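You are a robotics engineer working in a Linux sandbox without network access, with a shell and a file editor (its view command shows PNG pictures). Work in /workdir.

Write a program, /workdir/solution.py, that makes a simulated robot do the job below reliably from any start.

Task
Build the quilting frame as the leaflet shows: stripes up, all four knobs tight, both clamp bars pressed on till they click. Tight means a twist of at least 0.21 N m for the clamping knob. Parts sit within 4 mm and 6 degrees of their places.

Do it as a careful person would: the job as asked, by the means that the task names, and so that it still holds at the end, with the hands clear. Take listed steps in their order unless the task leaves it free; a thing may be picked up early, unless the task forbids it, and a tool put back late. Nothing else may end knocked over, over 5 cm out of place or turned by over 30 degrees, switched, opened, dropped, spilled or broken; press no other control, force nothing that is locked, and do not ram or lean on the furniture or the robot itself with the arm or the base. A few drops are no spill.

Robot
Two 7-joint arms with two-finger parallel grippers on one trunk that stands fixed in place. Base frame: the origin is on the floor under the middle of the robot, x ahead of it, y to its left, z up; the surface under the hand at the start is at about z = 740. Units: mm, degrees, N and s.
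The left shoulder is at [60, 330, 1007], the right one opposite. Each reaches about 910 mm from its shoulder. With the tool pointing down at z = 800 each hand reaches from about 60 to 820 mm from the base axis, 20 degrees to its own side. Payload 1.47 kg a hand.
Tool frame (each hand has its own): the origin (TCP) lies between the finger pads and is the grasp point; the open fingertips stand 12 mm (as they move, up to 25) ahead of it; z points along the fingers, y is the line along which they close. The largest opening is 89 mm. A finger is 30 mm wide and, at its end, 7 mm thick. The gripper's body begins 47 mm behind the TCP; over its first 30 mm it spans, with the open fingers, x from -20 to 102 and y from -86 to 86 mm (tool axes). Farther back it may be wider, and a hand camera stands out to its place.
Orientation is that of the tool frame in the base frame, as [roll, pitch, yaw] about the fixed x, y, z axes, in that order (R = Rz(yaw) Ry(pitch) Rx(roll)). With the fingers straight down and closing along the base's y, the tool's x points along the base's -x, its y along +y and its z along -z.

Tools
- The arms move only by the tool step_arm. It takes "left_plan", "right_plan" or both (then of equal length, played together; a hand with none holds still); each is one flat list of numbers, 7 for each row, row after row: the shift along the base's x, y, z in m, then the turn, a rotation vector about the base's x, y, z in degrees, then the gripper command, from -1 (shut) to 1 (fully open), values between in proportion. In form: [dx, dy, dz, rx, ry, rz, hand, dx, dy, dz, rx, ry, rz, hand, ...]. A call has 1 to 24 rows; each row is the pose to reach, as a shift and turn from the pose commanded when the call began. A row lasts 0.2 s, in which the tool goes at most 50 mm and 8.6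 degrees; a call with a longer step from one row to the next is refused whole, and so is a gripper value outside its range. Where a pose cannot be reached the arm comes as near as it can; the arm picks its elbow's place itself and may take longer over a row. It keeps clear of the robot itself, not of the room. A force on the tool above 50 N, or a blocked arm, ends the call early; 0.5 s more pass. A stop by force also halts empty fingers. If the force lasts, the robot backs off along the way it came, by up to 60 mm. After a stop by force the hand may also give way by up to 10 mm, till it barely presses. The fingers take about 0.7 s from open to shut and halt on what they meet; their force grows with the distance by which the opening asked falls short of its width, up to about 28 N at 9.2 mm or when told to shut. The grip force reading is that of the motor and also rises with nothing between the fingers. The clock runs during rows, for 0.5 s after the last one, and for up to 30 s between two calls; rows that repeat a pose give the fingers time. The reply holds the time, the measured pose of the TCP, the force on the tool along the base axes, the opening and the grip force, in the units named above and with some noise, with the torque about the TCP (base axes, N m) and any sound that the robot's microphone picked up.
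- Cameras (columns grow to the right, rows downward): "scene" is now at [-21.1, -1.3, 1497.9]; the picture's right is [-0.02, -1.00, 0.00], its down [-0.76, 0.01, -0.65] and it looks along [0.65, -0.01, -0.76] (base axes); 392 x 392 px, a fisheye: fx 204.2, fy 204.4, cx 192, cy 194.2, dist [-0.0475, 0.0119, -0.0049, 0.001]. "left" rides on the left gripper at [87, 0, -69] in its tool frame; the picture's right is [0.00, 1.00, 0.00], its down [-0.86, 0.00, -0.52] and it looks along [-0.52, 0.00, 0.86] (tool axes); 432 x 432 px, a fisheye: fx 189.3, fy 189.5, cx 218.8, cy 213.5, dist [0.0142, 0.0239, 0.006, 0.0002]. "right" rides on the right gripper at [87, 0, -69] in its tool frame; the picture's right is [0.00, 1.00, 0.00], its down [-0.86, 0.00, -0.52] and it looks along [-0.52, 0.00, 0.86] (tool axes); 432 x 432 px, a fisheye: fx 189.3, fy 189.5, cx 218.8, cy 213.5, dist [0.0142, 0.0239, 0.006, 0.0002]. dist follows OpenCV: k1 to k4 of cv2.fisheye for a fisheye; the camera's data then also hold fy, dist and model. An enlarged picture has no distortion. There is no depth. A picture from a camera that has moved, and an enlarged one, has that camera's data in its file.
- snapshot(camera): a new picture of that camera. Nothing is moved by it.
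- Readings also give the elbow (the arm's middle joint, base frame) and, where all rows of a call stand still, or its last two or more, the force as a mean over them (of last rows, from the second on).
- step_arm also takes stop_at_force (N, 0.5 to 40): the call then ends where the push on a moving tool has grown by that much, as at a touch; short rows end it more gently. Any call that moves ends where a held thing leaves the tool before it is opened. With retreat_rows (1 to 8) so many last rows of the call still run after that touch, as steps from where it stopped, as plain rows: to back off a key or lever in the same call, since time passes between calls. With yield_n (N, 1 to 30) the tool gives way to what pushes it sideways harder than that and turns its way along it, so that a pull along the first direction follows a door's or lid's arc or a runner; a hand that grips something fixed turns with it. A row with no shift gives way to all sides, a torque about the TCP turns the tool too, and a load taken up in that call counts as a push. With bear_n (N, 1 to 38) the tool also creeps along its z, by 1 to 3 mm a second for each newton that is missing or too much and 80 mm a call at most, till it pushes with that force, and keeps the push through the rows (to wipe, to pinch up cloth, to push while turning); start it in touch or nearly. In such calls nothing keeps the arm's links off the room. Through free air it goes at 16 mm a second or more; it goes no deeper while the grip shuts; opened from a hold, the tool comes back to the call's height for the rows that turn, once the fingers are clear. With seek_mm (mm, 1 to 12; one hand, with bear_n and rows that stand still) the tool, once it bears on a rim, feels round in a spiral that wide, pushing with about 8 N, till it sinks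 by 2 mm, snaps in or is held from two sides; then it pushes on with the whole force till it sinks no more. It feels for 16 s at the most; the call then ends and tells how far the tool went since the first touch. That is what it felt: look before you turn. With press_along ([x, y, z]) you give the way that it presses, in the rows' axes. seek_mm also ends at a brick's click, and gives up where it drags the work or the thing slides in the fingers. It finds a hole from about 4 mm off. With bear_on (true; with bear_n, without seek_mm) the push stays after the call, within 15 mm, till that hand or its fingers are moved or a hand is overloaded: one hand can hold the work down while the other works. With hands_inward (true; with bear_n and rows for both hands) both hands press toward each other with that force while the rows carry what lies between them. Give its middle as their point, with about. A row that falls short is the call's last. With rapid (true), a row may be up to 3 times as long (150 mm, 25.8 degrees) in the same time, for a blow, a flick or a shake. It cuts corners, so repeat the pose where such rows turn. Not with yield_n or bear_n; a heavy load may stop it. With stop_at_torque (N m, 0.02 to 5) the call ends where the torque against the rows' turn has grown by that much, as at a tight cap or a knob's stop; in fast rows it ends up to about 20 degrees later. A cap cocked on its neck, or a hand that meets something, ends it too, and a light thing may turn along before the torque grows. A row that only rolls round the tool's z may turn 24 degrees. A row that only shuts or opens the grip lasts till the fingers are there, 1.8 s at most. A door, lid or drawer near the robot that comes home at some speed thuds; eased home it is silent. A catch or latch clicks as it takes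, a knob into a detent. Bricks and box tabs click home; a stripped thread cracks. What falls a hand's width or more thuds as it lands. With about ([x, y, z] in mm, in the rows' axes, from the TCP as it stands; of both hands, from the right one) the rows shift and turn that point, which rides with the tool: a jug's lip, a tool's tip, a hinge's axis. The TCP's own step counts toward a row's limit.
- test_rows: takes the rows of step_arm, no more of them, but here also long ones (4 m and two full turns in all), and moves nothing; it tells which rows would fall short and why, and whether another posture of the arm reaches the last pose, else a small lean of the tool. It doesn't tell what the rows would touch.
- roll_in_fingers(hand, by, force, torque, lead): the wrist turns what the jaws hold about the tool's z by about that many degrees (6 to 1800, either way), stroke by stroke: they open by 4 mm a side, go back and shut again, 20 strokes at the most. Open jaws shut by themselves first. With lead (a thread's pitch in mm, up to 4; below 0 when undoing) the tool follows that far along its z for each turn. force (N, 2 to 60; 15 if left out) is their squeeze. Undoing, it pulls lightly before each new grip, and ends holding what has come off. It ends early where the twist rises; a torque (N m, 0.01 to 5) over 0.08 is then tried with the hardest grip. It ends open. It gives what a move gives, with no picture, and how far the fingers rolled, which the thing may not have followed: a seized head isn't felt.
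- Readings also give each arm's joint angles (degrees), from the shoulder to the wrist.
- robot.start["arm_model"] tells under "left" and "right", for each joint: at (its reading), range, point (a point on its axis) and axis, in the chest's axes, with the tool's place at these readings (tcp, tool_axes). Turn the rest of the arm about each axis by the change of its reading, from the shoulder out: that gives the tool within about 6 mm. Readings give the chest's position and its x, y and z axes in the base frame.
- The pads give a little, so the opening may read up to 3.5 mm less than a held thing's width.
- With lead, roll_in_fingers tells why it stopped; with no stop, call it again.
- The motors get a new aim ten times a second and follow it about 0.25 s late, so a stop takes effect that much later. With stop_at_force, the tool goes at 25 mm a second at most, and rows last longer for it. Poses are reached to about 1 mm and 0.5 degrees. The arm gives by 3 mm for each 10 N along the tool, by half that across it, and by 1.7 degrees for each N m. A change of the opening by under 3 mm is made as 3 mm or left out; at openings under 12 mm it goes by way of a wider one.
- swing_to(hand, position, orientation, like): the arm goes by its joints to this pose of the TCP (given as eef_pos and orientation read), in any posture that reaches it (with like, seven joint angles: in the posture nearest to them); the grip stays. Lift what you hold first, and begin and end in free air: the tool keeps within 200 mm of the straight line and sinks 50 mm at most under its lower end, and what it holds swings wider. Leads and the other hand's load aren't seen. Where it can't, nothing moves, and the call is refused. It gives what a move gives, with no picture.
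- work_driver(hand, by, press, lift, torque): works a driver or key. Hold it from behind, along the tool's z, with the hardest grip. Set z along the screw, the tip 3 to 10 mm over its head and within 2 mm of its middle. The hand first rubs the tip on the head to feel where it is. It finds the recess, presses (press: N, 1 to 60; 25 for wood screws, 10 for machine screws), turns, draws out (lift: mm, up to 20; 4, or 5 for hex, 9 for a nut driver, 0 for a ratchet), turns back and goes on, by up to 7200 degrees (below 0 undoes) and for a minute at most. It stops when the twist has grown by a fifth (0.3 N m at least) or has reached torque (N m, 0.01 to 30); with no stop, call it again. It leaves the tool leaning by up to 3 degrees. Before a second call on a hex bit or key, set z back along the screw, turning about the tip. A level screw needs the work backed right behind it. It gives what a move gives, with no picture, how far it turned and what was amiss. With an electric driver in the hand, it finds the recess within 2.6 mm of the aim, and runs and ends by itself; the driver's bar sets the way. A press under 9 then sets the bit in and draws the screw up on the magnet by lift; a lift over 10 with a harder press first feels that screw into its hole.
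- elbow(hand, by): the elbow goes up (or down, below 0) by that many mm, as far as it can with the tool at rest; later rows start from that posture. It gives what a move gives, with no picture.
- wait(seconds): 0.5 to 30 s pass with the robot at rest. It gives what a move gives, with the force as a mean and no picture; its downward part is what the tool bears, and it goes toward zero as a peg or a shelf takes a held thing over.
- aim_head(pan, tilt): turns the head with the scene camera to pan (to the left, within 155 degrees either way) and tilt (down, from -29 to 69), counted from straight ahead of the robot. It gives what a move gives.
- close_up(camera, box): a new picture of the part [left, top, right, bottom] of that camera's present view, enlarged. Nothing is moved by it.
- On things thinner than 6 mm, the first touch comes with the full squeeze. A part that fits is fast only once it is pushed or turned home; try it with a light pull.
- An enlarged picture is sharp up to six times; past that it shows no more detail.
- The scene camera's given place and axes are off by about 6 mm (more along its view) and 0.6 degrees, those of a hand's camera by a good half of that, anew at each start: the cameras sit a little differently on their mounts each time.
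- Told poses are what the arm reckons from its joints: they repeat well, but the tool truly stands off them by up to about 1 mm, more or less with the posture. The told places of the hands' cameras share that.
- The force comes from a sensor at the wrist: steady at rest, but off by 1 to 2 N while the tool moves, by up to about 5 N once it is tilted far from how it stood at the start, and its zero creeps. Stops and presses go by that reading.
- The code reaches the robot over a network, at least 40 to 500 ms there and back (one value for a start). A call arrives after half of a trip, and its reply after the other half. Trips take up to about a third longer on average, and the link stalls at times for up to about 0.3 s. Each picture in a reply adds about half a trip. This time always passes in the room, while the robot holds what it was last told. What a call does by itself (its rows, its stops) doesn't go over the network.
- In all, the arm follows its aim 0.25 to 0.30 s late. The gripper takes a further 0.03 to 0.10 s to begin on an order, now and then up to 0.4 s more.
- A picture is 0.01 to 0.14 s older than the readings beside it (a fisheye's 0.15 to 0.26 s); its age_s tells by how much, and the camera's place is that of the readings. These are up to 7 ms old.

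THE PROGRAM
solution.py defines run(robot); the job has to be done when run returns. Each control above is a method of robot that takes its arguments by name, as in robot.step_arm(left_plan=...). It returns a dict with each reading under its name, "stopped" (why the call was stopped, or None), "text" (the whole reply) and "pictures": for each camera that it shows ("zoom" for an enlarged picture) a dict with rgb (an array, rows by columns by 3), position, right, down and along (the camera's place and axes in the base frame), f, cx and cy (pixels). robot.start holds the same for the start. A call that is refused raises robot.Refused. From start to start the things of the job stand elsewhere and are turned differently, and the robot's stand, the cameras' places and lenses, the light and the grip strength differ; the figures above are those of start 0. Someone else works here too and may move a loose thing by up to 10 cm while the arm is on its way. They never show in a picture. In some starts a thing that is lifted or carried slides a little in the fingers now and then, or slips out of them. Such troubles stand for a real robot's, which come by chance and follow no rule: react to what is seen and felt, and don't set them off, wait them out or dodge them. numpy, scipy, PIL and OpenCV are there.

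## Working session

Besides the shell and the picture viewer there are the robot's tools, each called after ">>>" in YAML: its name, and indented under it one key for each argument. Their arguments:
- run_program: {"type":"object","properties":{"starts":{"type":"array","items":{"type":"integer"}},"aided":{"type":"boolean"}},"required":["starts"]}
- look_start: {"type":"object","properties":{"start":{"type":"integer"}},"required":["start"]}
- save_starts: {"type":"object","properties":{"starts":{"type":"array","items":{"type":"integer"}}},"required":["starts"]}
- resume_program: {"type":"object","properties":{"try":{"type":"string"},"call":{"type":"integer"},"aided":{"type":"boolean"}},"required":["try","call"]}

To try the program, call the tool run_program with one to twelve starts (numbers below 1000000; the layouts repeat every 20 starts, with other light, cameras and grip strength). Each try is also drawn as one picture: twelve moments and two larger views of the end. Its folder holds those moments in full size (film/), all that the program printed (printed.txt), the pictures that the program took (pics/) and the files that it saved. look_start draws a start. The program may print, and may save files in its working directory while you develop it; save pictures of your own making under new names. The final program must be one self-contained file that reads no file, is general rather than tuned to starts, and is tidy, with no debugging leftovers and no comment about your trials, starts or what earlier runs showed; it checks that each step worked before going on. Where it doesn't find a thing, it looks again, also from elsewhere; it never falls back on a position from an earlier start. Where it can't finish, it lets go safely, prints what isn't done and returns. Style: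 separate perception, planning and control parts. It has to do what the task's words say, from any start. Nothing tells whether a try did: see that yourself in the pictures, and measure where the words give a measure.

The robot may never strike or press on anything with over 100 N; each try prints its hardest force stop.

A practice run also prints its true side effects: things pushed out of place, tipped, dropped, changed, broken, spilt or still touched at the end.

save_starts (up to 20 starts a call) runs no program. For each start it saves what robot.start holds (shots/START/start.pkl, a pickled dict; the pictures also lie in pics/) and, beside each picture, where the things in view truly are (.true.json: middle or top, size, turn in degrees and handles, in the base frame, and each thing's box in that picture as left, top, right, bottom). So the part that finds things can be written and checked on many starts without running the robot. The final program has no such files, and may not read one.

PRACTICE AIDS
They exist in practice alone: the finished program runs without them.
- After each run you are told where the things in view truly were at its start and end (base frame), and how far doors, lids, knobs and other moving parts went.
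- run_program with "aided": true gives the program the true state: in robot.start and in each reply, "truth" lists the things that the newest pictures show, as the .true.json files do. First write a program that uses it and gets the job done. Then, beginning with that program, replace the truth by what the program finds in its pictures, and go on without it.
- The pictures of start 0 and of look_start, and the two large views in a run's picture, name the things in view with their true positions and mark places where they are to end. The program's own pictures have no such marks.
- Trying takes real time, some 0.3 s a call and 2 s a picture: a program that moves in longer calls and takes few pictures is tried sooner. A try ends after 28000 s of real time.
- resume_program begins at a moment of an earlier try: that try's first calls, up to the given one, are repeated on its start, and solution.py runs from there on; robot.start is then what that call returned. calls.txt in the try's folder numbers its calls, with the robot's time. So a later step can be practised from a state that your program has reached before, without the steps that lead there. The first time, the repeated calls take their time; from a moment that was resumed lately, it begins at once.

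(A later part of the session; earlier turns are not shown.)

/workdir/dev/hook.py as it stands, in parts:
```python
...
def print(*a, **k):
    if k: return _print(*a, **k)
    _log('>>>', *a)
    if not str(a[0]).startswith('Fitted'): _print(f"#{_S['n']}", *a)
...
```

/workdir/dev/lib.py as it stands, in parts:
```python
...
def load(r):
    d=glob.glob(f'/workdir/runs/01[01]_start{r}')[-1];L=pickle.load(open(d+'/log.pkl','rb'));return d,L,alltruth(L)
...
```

>>> run_program:
  starts: [200,201,202,203,204,205,206,207,208,209]

```text
start 200: the program ran to its end; ended at 1292 s after 834 calls; force stops 0; side effects: none; picture: runs/027_start200/film.png
truly, at the start (base frame, mm): frame base middle [473.0, -178.0, 759.0], turned -90.0 degrees; frame leg middle [533.0, 12.0, 802.0], turned -90.0 degrees; frame leg middle [533.0, -368.0, 802.0], turned -90.0 degrees; frame leg middle [458.0, 12.0, 802.0], turned -90.0 degrees; frame leg middle [458.0, -368.0, 802.0], turned -90.0 degrees; short rail middle [512.0, 65.0, 754.0], turned -177.0 degrees; striped long rail middle [428.0, 132.0, 754.0], turned 0.0 degrees; short rail middle [482.0, -416.0, 754.0], turned -1.0 degrees; striped long rail middle [428.0, -488.0, 754.0], turned 0.0 degrees; clamping knob middle [308.0, 67.0, 756.0], turned 63.0 degrees; clamping knob middle [316.0, -164.0, 756.0], turned 20.0 degrees; clamping knob middle [292.0, -227.0, 756.0], turned -34.0 degrees; clamping knob middle [254.0, -299.0, 755.0], turned -85.0 degrees; clamp bar middle [546.0, 209.0, 759.0], turned 16.0 degrees; clamp bar middle [540.0, -563.0, 760.0], turned -173.0 degrees; bar rest middle [448.0, 197.0, 755.0], turned -90.0 degrees
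truly, at the end (base frame, mm): frame base middle [474.0, -177.0, 759.0], turned -90.0 degrees; frame leg middle [546.0, -62.0, 808.0], turned -91.0 degrees; frame leg middle [546.0, -292.0, 808.0], turned -92.0 degrees; frame leg middle [402.0, -62.0, 808.0], turned -91.0 degrees; frame leg middle [402.0, -292.0, 808.0], turned -91.0 degrees; short rail middle [474.0, -62.0, 835.0], turned 179.0 degrees; striped long rail middle [402.0, -177.0, 847.0], turned 90.0 degrees; short rail middle [474.0, -292.0, 835.0], turned 1.0 degrees; striped long rail middle [546.0, -178.0, 847.0], turned 90.0 degrees; clamping knob middle [546.0, -62.0, 861.0], turned 149.0 degrees; clamping knob middle [402.0, -62.0, 861.0], turned -3.0 degrees; clamping knob middle [402.0, -292.0, 861.0], turned 47.0 degrees; clamping knob middle [546.0, -292.0, 861.0], turned 125.0 degrees; clamp bar middle [402.0, -177.0, 855.0], turned -90.0 degrees; clamp bar middle [546.0, -178.0, 855.0], turned -90.0 degrees; bar rest middle [448.0, -553.0, 755.0], turned -90.0 degrees
Setback: a long rail is not where it was.
The quilting frame is built.

start 201: the program ran to its end; ended at 757 s after 552 calls; force stops 0; side effects: none; picture: runs/027_start201/film.png
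truly, at the start (base frame, mm): frame base middle [437.0, -65.0, 759.0], turned 87.0 degrees; frame leg middle [484.0, 104.0, 802.0], turned -91.0 degrees; frame leg middle [477.0, -276.0, 802.0], turned -91.0 degrees; frame leg middle [409.0, 105.0, 802.0], turned -91.0 degrees; frame leg middle [402.0, -274.0, 802.0], turned -91.0 degrees; short rail middle [420.0, 165.0, 754.0], turned -1.0 degrees; striped long rail middle [382.0, 226.0, 754.0], turned -1.0 degrees; short rail middle [411.0, -335.0, 754.0], turned -1.0 degrees; striped long rail middle [370.0, -394.0, 754.0], turned -1.0 degrees; clamping knob middle [275.0, -210.0, 756.0], turned 72.0 degrees; clamping knob middle [345.0, -263.0, 756.0], turned 126.0 degrees; clamping knob middle [231.0, 48.0, 756.0], turned 28.0 degrees; clamping knob middle [221.0, -151.0, 756.0], turned 59.0 degrees; clamp bar middle [463.0, 307.0, 763.0], turned -12.0 degrees; clamp bar middle [438.0, -490.0, 756.0], turned -24.0 degrees; bar rest middle [403.0, 291.0, 755.0], turned -91.0 degrees
truly, at the end (base frame, mm): frame base middle [437.0, -65.0, 759.0], turned 87.0 degrees; frame leg middle [515.0, 46.0, 808.0], turned -93.0 degrees; frame leg middle [504.0, -183.0, 808.0], turned -93.0 degrees; frame leg middle [371.0, 53.0, 808.0], turned -94.0 degrees; frame leg middle [360.0, -177.0, 808.0], turned -93.0 degrees; short rail middle [442.0, 50.0, 835.0], turned -3.0 degrees; striped long rail middle [365.0, -62.0, 847.0], turned -93.0 degrees; short rail middle [431.0, -180.0, 835.0], turned -3.0 degrees; striped long rail middle [509.0, -69.0, 847.0], turned 87.0 degrees; clamping knob middle [275.0, -210.0, 756.0], turned 72.0 degrees; clamping knob middle [345.0, -263.0, 756.0], turned 126.0 degrees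; clamping knob middle [371.0, 53.0, 861.0], turned 169.0 degrees; clamping knob middle [221.0, -151.0, 756.0], turned 59.0 degrees; clamp bar middle [463.0, 307.0, 763.0], turned -12.0 degrees; clamp bar middle [438.0, -490.0, 756.0], turned -24.0 degrees; red project board middle [376.0, -84.0, 744.0], turned -91.0 degrees
Setback: the short rail has left the fingers.
Setback: the left arm has no way up.
Setback: the left arm has no way up.
Setback: the left arm has no way up.
Setback: the left arm has no way up.
Setback: the left arm has no way up.
Setback: the left arm has no way up.
Setback: the left arm has no way up.
Setback: the left arm has no way up.
Setback: the left arm has no way up.
Setback: the left arm has no way up.
Setback: the left arm has no way up.
Setback: the left arm has no way up.
The left arm is not parked: the left arm has no way up.
Not done: 3 x knob, 2 x clamp bar

start 202: the program ran to its end; ended at 1200 s after 757 calls; force stops 0; side effects: none; picture: runs/027_start202/film.png
truly, at the start (base frame, mm): frame base middle [570.0, -126.0, 759.0], turned -90.0 degrees; frame leg middle [631.0, 64.0, 802.0], turned -90.0 degrees; frame leg middle [628.0, -316.0, 802.0], turned -90.0 degrees; frame leg middle [556.0, 64.0, 802.0], turned -90.0 degrees; frame leg middle [553.0, -316.0, 802.0], turned -90.0 degrees; short rail middle [566.0, 124.0, 754.0], turned 0.0 degrees; striped long rail middle [527.0, 184.0, 754.0], turned 0.0 degrees; short rail middle [563.0, -376.0, 754.0], turned 0.0 degrees; striped long rail middle [522.0, -436.0, 754.0], turned 0.0 degrees; clamping knob middle [429.0, -136.0, 756.0], turned 176.0 degrees; clamping knob middle [413.0, -28.0, 756.0], turned 11.0 degrees; clamping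 knob middle [409.0, 47.0, 756.0], turned -16.0 degrees; clamping knob middle [376.0, -299.0, 756.0], turned 42.0 degrees; clamp bar middle [593.0, 272.0, 760.0], turned 151.0 degrees; clamp bar middle [489.0, -506.0, 764.0], turned 11.0 degrees; bar rest middle [547.0, 249.0, 755.0], turned -90.0 degrees
truly, at the end (base frame, mm): frame base middle [570.0, -125.0, 759.0], turned -91.0 degrees; frame leg middle [644.0, -11.0, 808.0], turned -92.0 degrees; frame leg middle [641.0, -241.0, 808.0], turned -92.0 degrees; frame leg middle [499.0, -9.0, 808.0], turned -92.0 degrees; frame leg middle [497.0, -239.0, 808.0], turned -92.0 degrees; short rail middle [571.0, -10.0, 835.0], turned -1.0 degrees; striped long rail middle [499.0, -124.0, 847.0], turned -91.0 degrees; short rail middle [569.0, -241.0, 835.0], turned -1.0 degrees; striped long rail middle [642.0, -126.0, 847.0], turned 89.0 degrees; clamping knob middle [641.0, -241.0, 861.0], turned 157.0 degrees; clamping knob middle [499.0, -9.0, 861.0], turned -17.0 degrees; clamping knob middle [644.0, -11.0, 861.0], turned 150.0 degrees; clamping knob middle [497.0, -239.0, 861.0], turned 176.0 degrees; clamp bar middle [499.0, -124.0, 855.0], turned 89.0 degrees; clamp bar middle [642.0, -126.0, 855.0], turned 89.0 degrees; bar rest middle [542.0, -501.0, 755.0], turned -90.0 degrees
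The quilting frame is built.

start 203: the program ran to its end; ended at 1279 s after 779 calls; force stops 0; side effects: none; picture: runs/027_start203/film.png
truly, at the start (base frame, mm): frame base middle [570.0, 14.0, 759.0], turned -88.0 degrees; frame leg middle [624.0, 206.0, 802.0], turned -88.0 degrees; frame leg middle [635.0, -174.0, 802.0], turned -88.0 degrees; frame leg middle [549.0, 203.0, 802.0], turned -88.0 degrees; frame leg middle [560.0, -176.0, 802.0], turned -88.0 degrees; short rail middle [558.0, 264.0, 754.0], turned 2.0 degrees; striped long rail middle [516.0, 323.0, 754.0], turned 2.0 degrees; short rail middle [572.0, -236.0, 754.0], turned 2.0 degrees; striped long rail middle [533.0, -297.0, 754.0], turned 2.0 degrees; clamping knob middle [391.0, 216.0, 756.0], turned -127.0 degrees; clamping knob middle [384.0, 6.0, 756.0], turned -78.0 degrees; clamping knob middle [406.0, 114.0, 756.0], turned -6.0 degrees; clamping knob middle [389.0, 60.0, 756.0], turned 71.0 degrees; clamp bar middle [560.0, 419.0, 756.0], turned -139.0 degrees; clamp bar middle [483.0, -418.0, 750.0], turned 176.0 degrees; bar rest middle [534.0, 388.0, 755.0], turned -88.0 degrees
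truly, at the end (base frame, mm): frame base middle [570.0, 14.0, 759.0], turned -89.0 degrees; frame leg middle [639.0, 131.0, 808.0], turned -90.0 degrees; frame leg middle [645.0, -99.0, 808.0], turned -90.0 degrees; frame leg middle [495.0, 127.0, 808.0], turned -89.0 degrees; frame leg middle [501.0, -103.0, 808.0], turned -90.0 degrees; short rail middle [566.0, 129.0, 835.0], turned 2.0 degrees; striped long rail middle [641.0, 16.0, 847.0], turned -89.0 degrees; short rail middle [572.0, -101.0, 835.0], turned 1.0 degrees; striped long rail middle [498.0, 12.0, 847.0], turned 91.0 degrees; clamping knob middle [639.0, 131.0, 861.0], turned -18.0 degrees; clamping knob middle [501.0, -103.0, 861.0], turned 35.0 degrees; clamping knob middle [495.0, 127.0, 861.0], turned 48.0 degrees; clamping knob middle [645.0, -99.0, 861.0], turned 161.0 degrees; clamp bar middle [641.0, 16.0, 855.0], turned 91.0 degrees; clamp bar middle [498.0, 12.0, 855.0], turned 91.0 degrees; bar rest middle [534.0, 388.0, 755.0], turned -88.0 degrees
The quilting frame is built.

start 204: the program ran to its end; ended at 1366 s after 920 calls; force stops 0; side effects: none; picture: runs/027_start204/film.png
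truly, at the start (base frame, mm): frame base middle [412.0, -54.0, 759.0], turned -90.0 degrees; frame leg middle [472.0, 136.0, 802.0], turned -90.0 degrees; frame leg middle [472.0, -244.0, 802.0], turned -90.0 degrees; frame leg middle [397.0, 136.0, 802.0], turned -90.0 degrees; frame leg middle [397.0, -244.0, 802.0], turned -90.0 degrees; short rail middle [407.0, 196.0, 754.0], turned 0.0 degrees; striped long rail middle [252.0, 292.0, 754.0], turned 89.0 degrees; short rail middle [407.0, -304.0, 754.0], turned 0.0 degrees; striped long rail middle [367.0, -364.0, 754.0], turned 0.0 degrees; clamping knob middle [302.0, 144.0, 756.0], turned 12.0 degrees; clamping knob middle [346.0, -260.0, 756.0], turned -93.0 degrees; clamping knob middle [217.0, 107.0, 756.0], turned -63.0 degrees; clamping knob middle [284.0, -37.0, 756.0], turned 162.0 degrees; clamp bar middle [380.0, 346.0, 756.0], turned -151.0 degrees; clamp bar middle [296.0, -419.0, 763.0], turned 6.0 degrees; quilting frame leaflet middle [673.0, -61.0, 873.0], turned -98.0 degrees
truly, at the end (base frame, mm): frame base middle [412.0, -54.0, 759.0], turned -90.0 degrees; frame leg middle [485.0, 60.0, 808.0], turned -91.0 degrees; frame leg middle [484.0, -170.0, 808.0], turned -92.0 degrees; frame leg middle [341.0, 61.0, 808.0], turned -92.0 degrees; frame leg middle [340.0, -169.0, 808.0], turned -92.0 degrees; short rail middle [413.0, 60.0, 835.0], turned -1.0 degrees; striped long rail middle [340.0, -55.0, 847.0], turned 90.0 degrees; short rail middle [411.0, -169.0, 835.0], turned 0.0 degrees; striped long rail middle [484.0, -55.0, 847.0], turned -90.0 degrees; clamping knob middle [485.0, 60.0, 861.0], turned -154.0 degrees; clamping knob middle [484.0, -170.0, 861.0], turned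 139.0 degrees; clamping knob middle [341.0, 61.0, 861.0], turned 37.0 degrees; clamping knob middle [340.0, -169.0, 861.0], turned 140.0 degrees; clamp bar middle [484.0, -55.0, 855.0], turned 90.0 degrees; clamp bar middle [340.0, -55.0, 855.0], turned 90.0 degrees; bar rest middle [387.0, 321.0, 755.0], turned -90.0 degrees
Setback: the fingers touched something on the way to a long rail.
The quilting frame is built.

start 205: the program ran to its end; ended at 1075 s after 758 calls; force stops 0; side effects: none; picture: runs/027_start205/film.png
truly, at the start (base frame, mm): frame base middle [518.0, -37.0, 759.0], turned -89.0 degrees; frame leg middle [576.0, 153.0, 802.0], turned -89.0 degrees; frame leg middle [580.0, -227.0, 802.0], turned -89.0 degrees; frame leg middle [501.0, 152.0, 802.0], turned -89.0 degrees; frame leg middle [505.0, -228.0, 802.0], turned -89.0 degrees; short rail middle [566.0, 221.0, 754.0], turned 175.0 degrees; striped long rail middle [470.0, 272.0, 754.0], turned 1.0 degrees; short rail middle [516.0, -287.0, 754.0], turned 1.0 degrees; striped long rail middle [542.0, -336.0, 754.0], turned -177.0 degrees; clamping knob middle [307.0, -117.0, 753.0], turned -69.0 degrees; clamping knob middle [376.0, -47.0, 756.0], turned 151.0 degrees; clamping knob middle [322.0, -51.0, 756.0], turned -90.0 degrees; clamping knob middle [334.0, -229.0, 756.0], turned -169.0 degrees; clamp bar middle [489.0, 370.0, 756.0], turned 161.0 degrees; clamp bar middle [501.0, -458.0, 751.0], turned 177.0 degrees; bar rest middle [489.0, 337.0, 755.0], turned -89.0 degrees
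truly, at the end (base frame, mm): frame base middle [511.0, -60.0, 759.0], turned -89.0 degrees; frame leg middle [580.0, 58.0, 809.0], turned -88.0 degrees; frame leg middle [587.0, -172.0, 809.0], turned -88.0 degrees; frame leg middle [436.0, 56.0, 811.0], turned -88.0 degrees; frame leg middle [443.0, -175.0, 824.0], turned -95.0 degrees; short rail middle [507.0, 58.0, 836.0], turned -179.0 degrees; striped long rail middle [440.0, -56.0, 856.0], turned -88.0 degrees; short rail middle [516.0, -172.0, 844.0], turned 0.0 degrees; striped long rail middle [584.0, -57.0, 849.0], turned -88.0 degrees; clamping knob middle [357.0, -129.0, 756.0], turned 102.0 degrees; clamping knob middle [376.0, -47.0, 756.0], turned 151.0 degrees; clamping knob middle [436.0, 60.0, 863.0], turned 55.0 degrees; clamping knob middle [349.0, -236.0, 756.0], turned -173.0 degrees; clamp bar middle [489.0, 370.0, 756.0], turned 161.0 degrees; clamp bar middle [501.0, -458.0, 751.0], turned 177.0 degrees; bar rest middle [489.0, 337.0, 755.0], turned -89.0 degrees
Setback: the frame is not where it was.
Setback: the frame is not where it was.
Setback: the frame is not where it was.
Setback: the frame is not where it was.
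Setback: the frame is not where it was.
Setback: the frame is not where it was.
Setback: the frame is not where it was.
Setback: the frame is not where it was.
Setback: the frame is not where it was.
Setback: the frame is not where it was.
Setback: the frame is not where it was.
Setback: the frame is not where it was.
Not done: 3 x knob, 2 x clamp bar

start 206: the program ran to its end; ended at 1503 s after 876 calls; force stops 0; side effects: none; picture: runs/027_start206/film.png
truly, at the start (base frame, mm): frame base middle [475.0, 24.0, 759.0], turned -90.0 degrees; frame leg middle [536.0, 213.0, 802.0], turned -90.0 degrees; frame leg middle [534.0, -167.0, 802.0], turned -90.0 degrees; frame leg middle [461.0, 214.0, 802.0], turned -90.0 degrees; frame leg middle [459.0, -166.0, 802.0], turned -90.0 degrees; short rail middle [461.0, 302.0, 754.0], turned -18.0 degrees; striped long rail middle [269.0, 206.0, 751.0], turned -90.0 degrees; short rail middle [469.0, -226.0, 754.0], turned 0.0 degrees; striped long rail middle [429.0, -286.0, 754.0], turned 0.0 degrees; clamping knob middle [339.0, 113.0, 756.0], turned -115.0 degrees; clamping knob middle [320.0, 207.0, 756.0], turned -21.0 degrees; clamping knob middle [324.0, 54.0, 756.0], turned -173.0 degrees; clamping knob middle [288.0, -75.0, 756.0], turned 47.0 degrees; clamp bar middle [346.0, 402.0, 762.0], turned -157.0 degrees; clamp bar middle [394.0, -388.0, 756.0], turned 26.0 degrees; bar rest middle [452.0, 399.0, 755.0], turned -90.0 degrees
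truly, at the end (base frame, mm): frame base middle [476.0, 23.0, 759.0], turned -90.0 degrees; frame leg middle [549.0, 138.0, 808.0], turned -92.0 degrees; frame leg middle [547.0, -92.0, 808.0], turned -92.0 degrees; frame leg middle [405.0, 139.0, 808.0], turned -92.0 degrees; frame leg middle [403.0, -91.0, 808.0], turned -92.0 degrees; short rail middle [476.0, 139.0, 835.0], turned 0.0 degrees; striped long rail middle [404.0, 23.0, 847.0], turned -91.0 degrees; short rail middle [474.0, -91.0, 835.0], turned 0.0 degrees; striped long rail middle [548.0, 23.0, 847.0], turned 89.0 degrees; clamping knob middle [549.0, 138.0, 861.0], turned 155.0 degrees; clamping knob middle [405.0, 139.0, 861.0], turned 77.0 degrees; clamping knob middle [547.0, -92.0, 861.0], turned -150.0 degrees; clamping knob middle [403.0, -91.0, 861.0], turned 149.0 degrees; clamp bar middle [404.0, 23.0, 855.0], turned 89.0 degrees; clamp bar middle [548.0, 23.0, 855.0], turned 89.0 degrees; bar rest middle [452.0, 399.0, 755.0], turned -90.0 degrees
Setback: the short rail has left the fingers.
Setback: the short rail has left the fingers.
The quilting frame is built.

start 207: the program ran to its end; ended at 1376 s after 792 calls; force stops 0; side effects: none; picture: runs/027_start207/film.png
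truly, at the start (base frame, mm): frame base middle [573.0, -28.0, 759.0], turned -90.0 degrees; frame leg middle [633.0, 162.0, 802.0], turned -90.0 degrees; frame leg middle [633.0, -218.0, 802.0], turned -90.0 degrees; frame leg middle [558.0, 162.0, 802.0], turned -90.0 degrees; frame leg middle [558.0, -218.0, 802.0], turned -90.0 degrees; short rail middle [424.0, 206.0, 754.0], turned -2.0 degrees; striped long rail middle [528.0, 282.0, 754.0], turned 0.0 degrees; short rail middle [568.0, -278.0, 754.0], turned 0.0 degrees; striped long rail middle [672.0, -329.0, 754.0], turned 176.0 degrees; clamping knob middle [599.0, 216.0, 756.0], turned 133.0 degrees; clamping knob middle [380.0, -192.0, 756.0], turned 34.0 degrees; clamping knob middle [399.0, 7.0, 756.0], turned -19.0 degrees; clamping knob middle [507.0, -209.0, 756.0], turned -17.0 degrees; clamp bar middle [476.0, 397.0, 757.0], turned 51.0 degrees; clamp bar middle [518.0, -458.0, 754.0], turned 27.0 degrees; red project board middle [528.0, -28.0, 744.0], turned -90.0 degrees
truly, at the end (base frame, mm): frame base middle [574.0, -28.0, 759.0], turned -91.0 degrees; frame leg middle [647.0, 86.0, 808.0], turned -92.0 degrees; frame leg middle [645.0, -143.0, 808.0], turned -91.0 degrees; frame leg middle [503.0, 88.0, 808.0], turned -92.0 degrees; frame leg middle [501.0, -142.0, 808.0], turned -92.0 degrees; short rail middle [575.0, 87.0, 835.0], turned 0.0 degrees; striped long rail middle [502.0, -28.0, 847.0], turned -91.0 degrees; short rail middle [573.0, -142.0, 835.0], turned 0.0 degrees; striped long rail middle [645.0, -29.0, 847.0], turned -91.0 degrees; clamping knob middle [647.0, 86.0, 861.0], turned -117.0 degrees; clamping knob middle [501.0, -142.0, 861.0], turned 131.0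 degrees; clamping knob middle [503.0, 88.0, 861.0], turned 138.0 degrees; clamping knob middle [645.0, -143.0, 861.0], turned -111.0 degrees; clamp bar middle [645.0, -29.0, 855.0], turned 89.0 degrees; clamp bar middle [502.0, -28.0, 855.0], turned 89.0 degrees; bar rest middle [548.0, 347.0, 755.0], turned -90.0 degrees
The quilting frame is built.

start 208: the program ran to its end; ended at 1381 s after 826 calls; force stops 0; side effects: none; picture: runs/027_start208/film.png
truly, at the start (base frame, mm): frame base middle [527.0, -23.0, 759.0], turned -90.0 degrees; frame leg middle [586.0, 168.0, 802.0], turned -90.0 degrees; frame leg middle [588.0, -212.0, 802.0], turned -90.0 degrees; frame leg middle [511.0, 167.0, 802.0], turned -90.0 degrees; frame leg middle [513.0, -213.0, 802.0], turned -90.0 degrees; short rail middle [521.0, 227.0, 754.0], turned 0.0 degrees; striped long rail middle [481.0, 287.0, 754.0], turned 0.0 degrees; short rail middle [524.0, -273.0, 754.0], turned 0.0 degrees; striped long rail middle [484.0, -333.0, 754.0], turned 0.0 degrees; clamping knob middle [332.0, -249.0, 756.0], turned -26.0 degrees; clamping knob middle [376.0, -120.0, 756.0], turned -34.0 degrees; clamping knob middle [385.0, 89.0, 756.0], turned -130.0 degrees; clamping knob middle [418.0, -202.0, 756.0], turned -79.0 degrees; clamp bar middle [561.0, 392.0, 754.0], turned 156.0 degrees; clamp bar middle [456.0, -470.0, 750.0], turned 165.0 degrees; bar rest middle [501.0, 352.0, 755.0], turned -90.0 degrees
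truly, at the end (base frame, mm): frame base middle [529.0, -23.0, 759.0], turned -90.0 degrees; frame leg middle [601.0, 92.0, 808.0], turned -92.0 degrees; frame leg middle [601.0, -138.0, 808.0], turned -91.0 degrees; frame leg middle [457.0, 92.0, 808.0], turned -90.0 degrees; frame leg middle [456.0, -138.0, 808.0], turned -92.0 degrees; short rail middle [528.0, 92.0, 835.0], turned 1.0 degrees; striped long rail middle [457.0, -23.0, 847.0], turned -90.0 degrees; short rail middle [529.0, -138.0, 835.0], turned 0.0 degrees; striped long rail middle [601.0, -24.0, 847.0], turned 90.0 degrees; clamping knob middle [456.0, -138.0, 861.0], turned 113.0 degrees; clamping knob middle [601.0, 92.0, 861.0], turned -144.0 degrees; clamping knob middle [457.0, 92.0, 861.0], turned 125.0 degrees; clamping knob middle [601.0, -138.0, 861.0], turned 161.0 degrees; clamp bar middle [457.0, -23.0, 855.0], turned 90.0 degrees; clamp bar middle [601.0, -24.0, 855.0], turned -90.0 degrees; bar rest middle [501.0, 352.0, 755.0], turned -90.0 degrees
The quilting frame is built.

start 209: the program ran to its end; ended at 973 s after 625 calls; force stops 0; side effects: none; picture: runs/027_start209/film.png
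truly, at the start (base frame, mm): frame base middle [516.0, -103.0, 759.0], turned -92.0 degrees; frame leg middle [581.0, 85.0, 802.0], turned -92.0 degrees; frame leg middle [571.0, -294.0, 802.0], turned -92.0 degrees; frame leg middle [506.0, 87.0, 802.0], turned -92.0 degrees; frame leg middle [496.0, -292.0, 802.0], turned -92.0 degrees; short rail middle [518.0, 147.0, 754.0], turned -2.0 degrees; striped long rail middle [480.0, 208.0, 754.0], turned -2.0 degrees; short rail middle [504.0, -353.0, 754.0], turned -2.0 degrees; striped long rail middle [463.0, -412.0, 754.0], turned -2.0 degrees; clamping knob middle [325.0, -6.0, 756.0], turned 43.0 degrees; clamping knob middle [330.0, 90.0, 756.0], turned -14.0 degrees; clamping knob middle [414.0, -304.0, 756.0], turned 133.0 degrees; clamping knob middle [324.0, -207.0, 756.0], turned 31.0 degrees; clamp bar middle [537.0, 327.0, 750.0], turned 16.0 degrees; clamp bar middle [459.0, -543.0, 748.0], turned -164.0 degrees; bar rest middle [502.0, 273.0, 755.0], turned -92.0 degrees
truly, at the end (base frame, mm): frame base middle [496.0, -89.0, 759.0], turned -80.0 degrees; frame leg middle [548.0, 37.0, 809.0], turned -80.0 degrees; frame leg middle [587.0, -190.0, 809.0], turned -80.0 degrees; frame leg middle [407.0, 14.0, 824.0], turned -90.0 degrees; frame leg middle [446.0, -216.0, 809.0], turned -80.0 degrees; short rail middle [479.0, 24.0, 844.0], turned 10.0 degrees; striped long rail middle [429.0, -104.0, 856.0], turned -81.0 degrees; short rail middle [516.0, -203.0, 835.0], turned 10.0 degrees; striped long rail middle [569.0, -77.0, 849.0], turned 99.0 degrees; clamping knob middle [430.0, 123.0, 756.0], turned 47.0 degrees; clamping knob middle [330.0, 90.0, 756.0], turned -14.0 degrees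; clamping knob middle [414.0, -304.0, 756.0], turned 133.0 degrees; clamping knob middle [324.0, -207.0, 756.0], turned 31.0 degrees; clamp bar middle [537.0, 327.0, 750.0], turned 16.0 degrees; clamp bar middle [459.0, -543.0, 748.0], turned -164.0 degrees; bar rest middle [481.0, -477.0, 755.0], turned -92.0 degrees
Setback: the place of the knob does not look right.
Setback: the frame is not where it was.
Setback: the frame is not where it was.
Setback: the frame is not where it was.
Setback: the frame is not where it was.
Setback: the frame is not where it was.
Setback: the frame is not where it was.
Setback: the frame is not where it was.
Setback: the frame is not where it was.
Setback: the frame is not where it was.
Setback: the frame is not where it was.
Setback: the frame is not where it was.
Not done: 4 x knob, 2 x clamp bar
```

View /workdir/runs/027_start209/film.png

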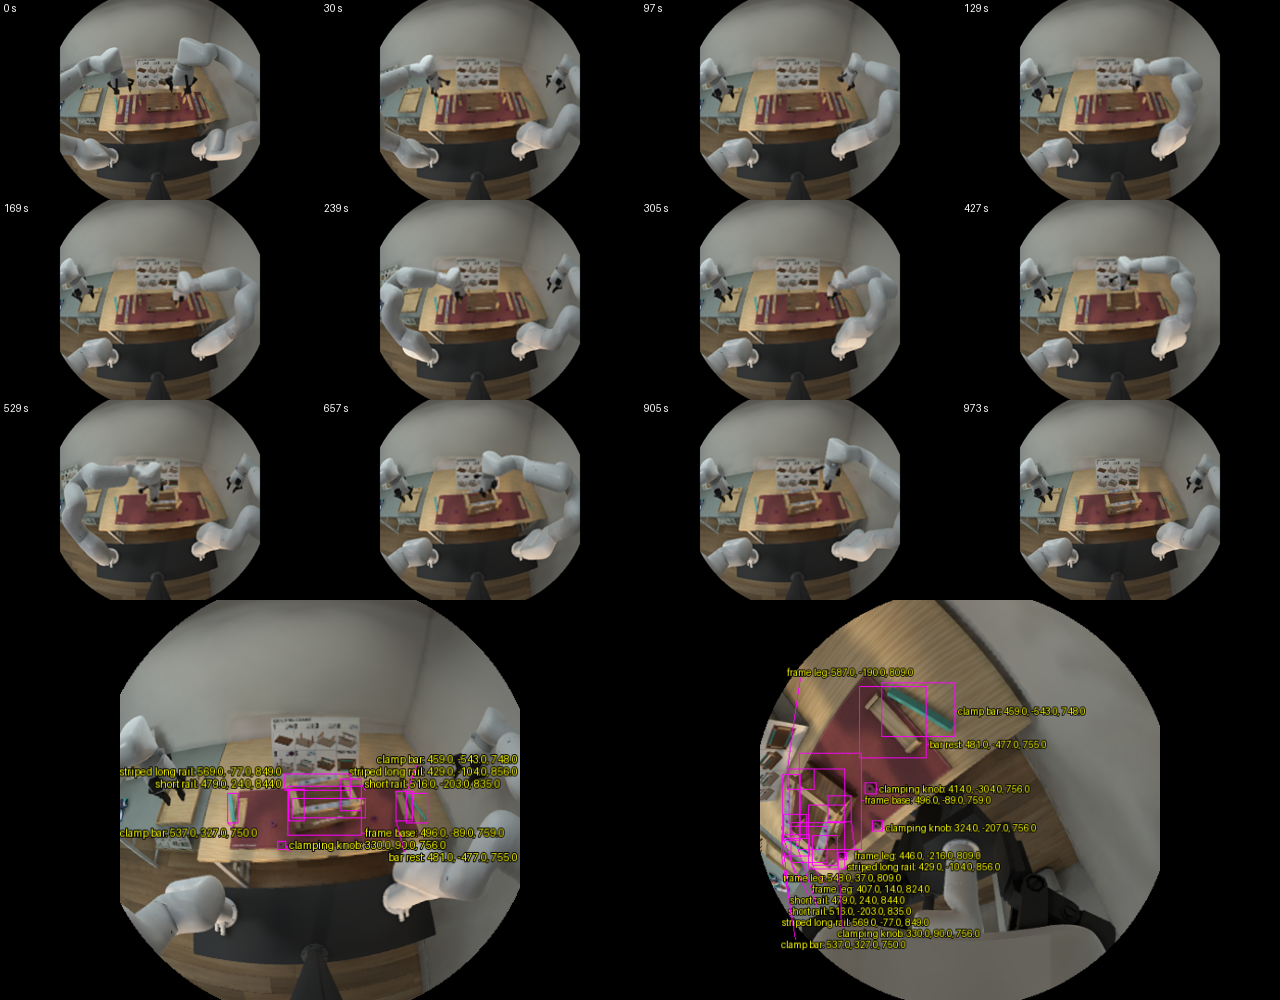

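```bash
cd /workdir; ls runs/027_start209 runs/027_start209/film; ls runs/027_start209/pics | wc -l; wc runs/027_start209/calls.txt; sed -n 1,5p runs/027_start209/calls.txt | cut -c1-300; cat dev/hook.py; cat tr.sh
```

```text
runs/027_start209:
calls.txt
film
film.png
pics
printed.txt
solution.py

runs/027_start209/film:
00_0s.png
01_30s.png
02_97s.png
03_129s.png
04_169s.png
05_239s.png
06_305s.png
07_427s.png
08_529s.png
09_657s.png
10_905s.png
11_973s.png
394
  625  2500 13152 runs/027_start209/calls.txt
1 0.2 s snapshot
2 0.9 s snapshot
3 7.2 s swing_to
4 7.5 s test_rows
5 10.3 s step_arm


# ---- practice only ----
import pickle, time, traceback
np.set_printoptions(precision=1, suppress=True, linewidth=200)
_T = open('trace.txt', 'w', buffering=1); _REC = []; _S = {'t': 0, 'truth': [], 'n': 0}
_NAMES = {'frame base': BASE, 'frame leg': LEG, 'short rail': SHORT_RAIL, 'striped long rail': LONG_RAIL, 'clamping knob': KNOB, 'clamp bar': BAR}
def _log(*a): print(f"#{_S['n']} t{_S['t']:.0f}", *a, file=_T)
def _vs(kind, pose):
    c = carry(pose, kind.shape.points); c = (c.min(0) + c.max(0)) / 2
    T = [t for t in _S['truth'] if _NAMES.get(t['name']) is kind]
    s = f"{kind.name} at {c} tilt {tilt(pose):.1f}"
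    if not T: return s
    t = min(T, key=lambda t: length(c - t['centre']))
    return s + f" err {c - t['centre']} truetilt {t['tilt']}"
class _Proxy:
    def __init__(s, r): s.r = r; s.start = r.start; s.Refused = r.Refused; s.keep('start', {}, r.start)
    def keep(s, name, kw, rep):
        d = dict(rep); d['pictures'] = {k: {a: b for a, b in v.items() if a != 'rgb'} for k, v in (rep.get('pictures') or {}).items()}
        _REC.append((name, kw, d)); _S['t'] = rep.get('time_s', _S['t'])
        if rep.get('truth'): _S['truth'] = rep['truth']
    def __getattr__(s, name):
        def f(**kw):
            _S['n'] += 1
            try: rep = getattr(s.r, name)(**kw)
            except s.r.Refused as e: _REC.append((name, kw, str(e))); _log('REFUSED', name, e); raise
            s.keep(name, kw, rep)
            extra = [l for l in rep['text'].split('\n') if l and not l.startswith(('time_s', 'left_', 'right_', 'chest', 'head', 'every row', 'hardest press', 'stops so far', 'truth', 'picture', 'left joints', 'right joints'))]
            if name == 'step_arm' and (extra or len(kw) > 1):
                d = 'left' if 'left_plan' in kw else 'right'
                _log('   ', {k: v for k, v in kw.items() if 'plan' not in k}, rep[d + '_eef_pos'], 'F', rep[d + '_ft_force'], 'T', rep[d + '_wrist_torque'], 'op', rep[d + '_opening'], ' | '.join(extra)[:150].replace('the force on the tool changed by as much as was asked', 'FORCE').replace("; the commanded pose now lies on the row's line, as far along as the tool got", ''))
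            if name == 'test_rows' and extra: _log('    test:', ' | '.join(extra)[:220])
            return rep
        return f
def _wrap(owner, name, show):
    g = globals(); old = getattr(owner, name) if owner else g[name]
    def new(*a, **k):
        t0 = time.process_time(); r = old(*a, **k)
        try: _log(name, show(r, *a, **k), f'({time.process_time() - t0:.0f}s)' if time.process_time() - t0 > 3 and not owner else '')
        except Exception as e: _log(name, 'hook error', repr(e))
        return r
    setattr(owner, name, new) if owner else g.__setitem__(name, new)
_wrap(None, 'search', lambda r, v, kind, *a: f"{kind.name} " + ' '.join(f'{t.score:.2f}@{t.position}' for t in r[:kind.count + 1]))
_wrap(None, 'calibrate', lambda r, *a: r and step_of(r[0]))
_wrap(None, 'next_task', lambda r, *a: f"===== {r[0]} {r[1].kind.name} {r[1].position} -> {r[2].seat[:2, 3]}")
_wrap(None, 'pin_down', lambda r, *a: f"{r.score:.2f} " + _vs(r.kind, r.pose))
_wrap(None, 'fit_resting', lambda r, v, t, o: _vs(t.kind, r))
_wrap(None, 'fit_held', lambda r, v, tool, load, o: f"{r[1]:.2f} moved {(r[0] - load.pose)[:3, 3]} {step_of(r[0] @ inverse(load.pose))[3:]} " + _vs(load.kind, tool @ r[0]))
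_wrap(None, 'fit_frame', lambda r, v, s, p, *a: f"{r[1]:.2f} moved {step_of(inverse(p) @ r[0])[[0, 1, 5]]} " + _vs(BASE, r[0]))
_wrap(Job, 'sight_seat', lambda r, j, slot, t: r is not None and step_of(inverse(j.scene.seat(slot)) @ r))
_wrap(Job, 'choose_release', lambda r, j, s: f"cost {r.cost:.0f} lean {lean(r.tool):.0f} slot {bool(r.slot)} at {r.tool[:3, 3]} open {r.opening}")
_wrap(Job, 'insert', lambda r, j, rel, aim: f"{r} {aim}")
_wrap(Scene, 'rise', lambda r, *a: f"{r:.1f}")
_wrap(Job, 'sits', lambda r, j, v, slot: f"{r} {slot.kind.name} {slot.seat[:2, 3]} score {_S['fit']:.2f}")
_wrap(Job, 'inspect', lambda r, *a: 'done')
_wrap(Job, 'confirm', lambda r, j, part, slot: '>>> Fitted ' + part.kind.name)
_wrap(Arm, 'swing', lambda r, a, *x: f"{a.reading('joint angles')} at {a.pose[:3, 3]}")
_wrap(Job, 'drag', lambda r, *a: 'done')
_wrap(Job, 'withdraw', lambda r, j, *a: traceback.extract_stack(limit=3)[0].name)
_bf = best_fit
def best_fit(*a, **k):
    r = _bf(*a, **k); _S['fit'] = r[1]; return r
_sup = support
def support(*a, **k):
    r = _sup(*a, **k)
    if traceback.extract_stack(limit=2)[0].name in ('take', 'sight_seat'): _log('support', traceback.extract_stack(limit=2)[0].name, f'{r[0]:.2f}')
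    return r
_wrap(Arm, 'grip', lambda r, a, o: f"{o} -> {a.opening} at {a.pose[:3, 3]} lean {lean(a.pose):.0f} j7 {a.joints[-1]}")
_wrap(Arm, 'roll', lambda r, a, ang, *x, **k: f"{ang:.0f} twist {a.twist:.2f} j7 {a.joints[-1]}")
_print = print
def print(*a, **k):
    if k: return _print(*a, **k)
    _log('>>>', *a)
    if not str(a[0]).startswith('Fitted'): _print(f"#{_S['n']}", *a)
_run = run
def run(robot):
    try: _run(_Proxy(robot))
    except Exception: _log(traceback.format_exc()); _print(traceback.format_exc()[-600:])
    finally: pickle.dump(_REC, open('replies.pkl', 'wb'))
#!/bin/bash
# tr.sh RUN from to : trace without the routine lines
awk -F'[# ]' -v a=${2:-0} -v b=${3:-99999} '$2>=a && $2<=b' runs/$1/trace.txt | grep -vE "roll -?(2[6-9][0-9]|3[0-9][0-9]) twist -?0\.0|stop_at_torque': 0.15.*op [0-9.]+ $|grip 44 -> 4[345]|grip 0 -> (29|30|31)\.. at \[.* 88[2-5]\.|sight_seat \[" | sed -E "s/truetilt/tt/; s/stopped in row ([0-9]+) \((left|right) hand\): /STOP\1 /; s/; the commanded pose.*//; s/\{'stop_at_force': ([0-9.]+)\}/feel\1/; s/\{'stop_at_torque': ([0-9.]+)\}/tq\1/; s/ +/ /g" | cut -c1-${4:-170}
```

```bash
cd /workdir; ls runs/027_start209/pics | tail -60 | tr '\n' ' '; echo; cat runs/027_start209/pics/$(ls runs/027_start209/pics | grep json | tail -1); echo; cat runs/027_start209/printed.txt | head; awk '$2>500 && $2<680' runs/027_start209/calls.txt | tr '\n' ';'
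```

```text
562_zoom.json 562_zoom.png 565_zoom.json 565_zoom.png 566_zoom.json 566_zoom.png 575_right.json 575_right.png 579_zoom.json 579_zoom.png 580_zoom.json 580_zoom.png 584_zoom.json 584_zoom.png 585_zoom.json 585_zoom.png 588_zoom.json 588_zoom.png 589_zoom.json 589_zoom.png 596_right.json 596_right.png 604_zoom.json 604_zoom.png 605_zoom.json 605_zoom.png 609_zoom.json 609_zoom.png 610_zoom.json 610_zoom.png 619_right.json 619_right.png 627_zoom.json 627_zoom.png 628_zoom.json 628_zoom.png 631_zoom.json 631_zoom.png 632_zoom.json 632_zoom.png 642_right.json 642_right.png 646_zoom.json 646_zoom.png 647_zoom.json 647_zoom.png 650_zoom.json 650_zoom.png 651_zoom.json 651_zoom.png 654_zoom.json 654_zoom.png 655_zoom.json 655_zoom.png 662_zoom.json 662_zoom.png 663_zoom.json 663_zoom.png 671_right.json 671_right.png 
{"position": [494.7, -88.4, 1059.6], "right": [0.9315, 0.3638, 0.0026], "down": [0.3091, -0.7953, 0.5216], "along": [0.1919, -0.485, -0.8532], "f": 189.3, "cx": 218.8, "cy": 213.5, "fy": 189.5, "dist": [0.0142, 0.0239, 0.006, 0.0002], "model": "fisheye", "age_s": 0.21}
Setback: the place of the knob does not look right.
Setback: the frame is not where it was.
Setback: the frame is not where it was.
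Setback: the frame is not where it was.
Setback: the frame is not where it was.
Setback: the frame is not where it was.
Setback: the frame is not where it was.
Setback: the frame is not where it was.
Setback: the frame is not where it was.
Setback: the frame is not where it was.
346 500.1 s test_rows;347 502.4 s step_arm;348 502.6 s close_up;349 505.1 s test_rows;350 505.3 s test_rows;351 507.6 s step_arm;352 507.9 s close_up;353 511.2 s step_arm;354 512.5 s step_arm;355 514.2 s step_arm;356 514.5 s close_up;357 515.1 s test_rows;358 515.4 s test_rows;359 521.0 s step_arm;360 521.9 s step_arm;361 522.1 s close_up;362 522.8 s test_rows;363 524.9 s step_arm;364 527.1 s step_arm;365 528.7 s step_arm;366 528.9 s close_up;367 529.5 s test_rows;368 532.2 s step_arm;369 535.6 s step_arm;370 535.8 s close_up;371 537.7 s step_arm;372 538.1 s test_rows;373 538.4 s test_rows;374 541.3 s step_arm;375 541.5 s close_up;376 543.6 s step_arm;377 544.0 s test_rows;378 544.3 s test_rows;379 550.6 s step_arm;380 551.8 s step_arm;381 552.0 s close_up;382 555.1 s step_arm;383 556.2 s step_arm;384 558.0 s step_arm;385 558.3 s test_rows;386 564.0 s step_arm;387 565.2 s step_arm;388 565.4 s close_up;389 565.8 s close_up;390 567.4 s test_rows;391 570.0 s step_arm;392 570.2 s close_up;393 570.6 s close_up;394 572.7 s test_rows;395 573.0 s test_rows;396 573.2 s test_rows;397 573.5 s test_rows;398 573.8 s test_rows;399 575.3 s step_arm;400 579.1 s swing_to;401 579.4 s test_rows;402 582.2 s swing_to;403 582.5 s test_rows;404 588.0 s step_arm;405 588.3 s snapshot;406 592.0 s test_rows;407 594.6 s step_arm;408 594.8 s close_up;409 595.2 s close_up;410 596.3 s test_rows;411 599.0 s step_arm;412 599.3 s close_up;413 599.6 s close_up;414 602.5 s test_rows;415 606.0 s step_arm;416 606.3 s close_up;417 606.6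 s close_up;418 609.0 s test_rows;419 609.3 s test_rows;420 613.8 s step_arm;421 614.9 s swing_to;422 615.2 s test_rows;423 620.1 s step_arm;424 620.4 s close_up;425 620.8 s close_up;426 624.4 s test_rows;427 627.1 s step_arm;428 627.4 s snapshot;429 631.3 s test_rows;430 631.6 s test_rows;431 635.4 s step_arm;432 636.4 s swing_to;433 636.7 s test_rows;434 642.4 s step_arm;435 644.0 s step_arm;436 644.2 s close_up;437 644.6 s close_up;438 645.8 s test_rows;439 648.4 s step_arm;440 648.6 s close_up;441 648.9 s close_up;442 651.1 s test_rows;443 656.6 s step_arm;444 658.2 s step_arm;445 658.4 s snapshot;446 662.0 s test_rows;447 667.6 s step_arm;448 668.5 s step_arm;449 668.8 s close_up;450 669.1 s close_up;451 670.3 s test_rows;452 672.2 s step_arm;453 672.5 s close_up;454 672.9 s close_up;455 675.5 s test_rows;456 679.1 s step_arm;457 679.4 s close_up;458 679.7 s close_up;
```

View /workdir/runs/027_start205/film.png

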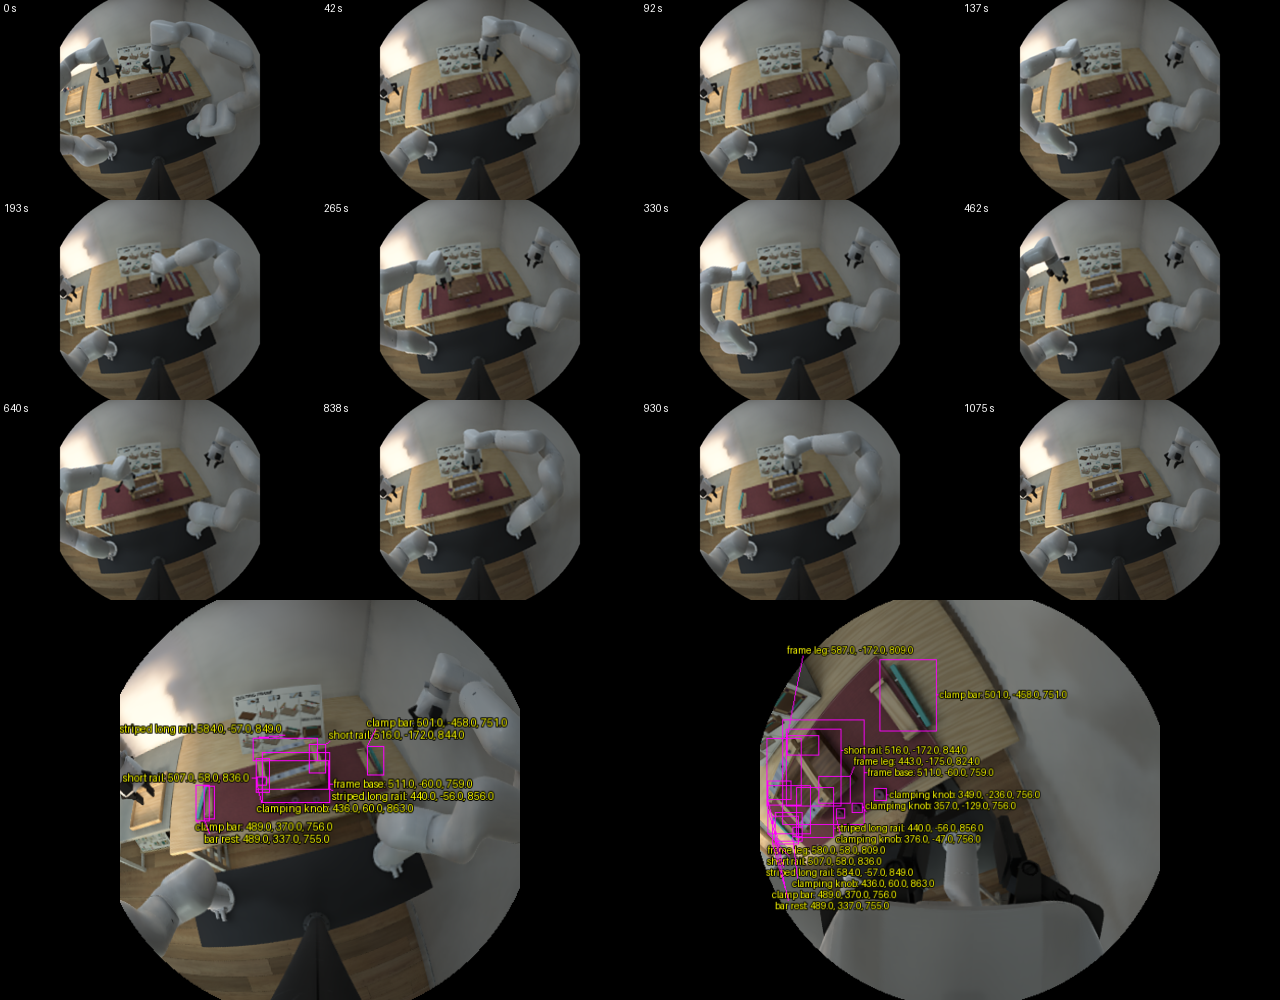

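```bash
cd /workdir; cat > dev/sheet.py <<'E'
import sys, json, glob, os, numpy as np, cv2
run, a, b = sys.argv[1], int(sys.argv[2]), int(sys.argv[3])
size = int(sys.argv[4]) if len(sys.argv) > 4 else 256
fs = [f for f in sorted(glob.glob(f'/workdir/runs/{run}/pics/*.png'), key=lambda f: int(os.path.basename(f).split('_')[0])) if a <= int(os.path.basename(f).split('_')[0]) <= b]
ims = []
for f in fs:
    im = cv2.resize(cv2.imread(f), (size, size)); j = json.load(open(f[:-3] + 'json'))
    cv2.putText(im, os.path.basename(f)[:-4], (2, 12), 0, 0.45, (0, 255, 255), 1)
    cv2.putText(im, str(np.round(j['position']).astype(int)), (2, size - 4), 0, 0.45, (0, 255, 255), 1)
    ims.append(im)
n = 1536 // size
while len(ims) % n: ims.append(0 * ims[0])
cv2.imwrite('/workdir/m0.png', np.vstack([np.hstack(ims[i:i + n]) for i in range(0, len(ims), n)]))
print(len(fs))
E
ls runs/027_start209/pics | grep png | awk -F_ '$1>330 && $1<460' | tr '\n' ' '; python3 dev/sheet.py 027_start209 345 425
```

```text
336_zoom.png 337_zoom.png 340_zoom.png 341_zoom.png 346_zoom.png 347_zoom.png 351_zoom.png 352_zoom.png 356_zoom.png 357_zoom.png 358_zoom.png 359_zoom.png 363_zoom.png 364_zoom.png 369_zoom.png 370_zoom.png 373_zoom.png 374_zoom.png 381_zoom.png 385_zoom.png 389_zoom.png 393_zoom.png 398_zoom.png 403_zoom.png 408_zoom.png 413_zoom.png 419_zoom.png 427_zoom.png 428_zoom.png 431_zoom.png 432_zoom.png 445_right.png 448_zoom.png 449_zoom.png 452_zoom.png 453_zoom.png 456_zoom.png 457_zoom.png 23
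```

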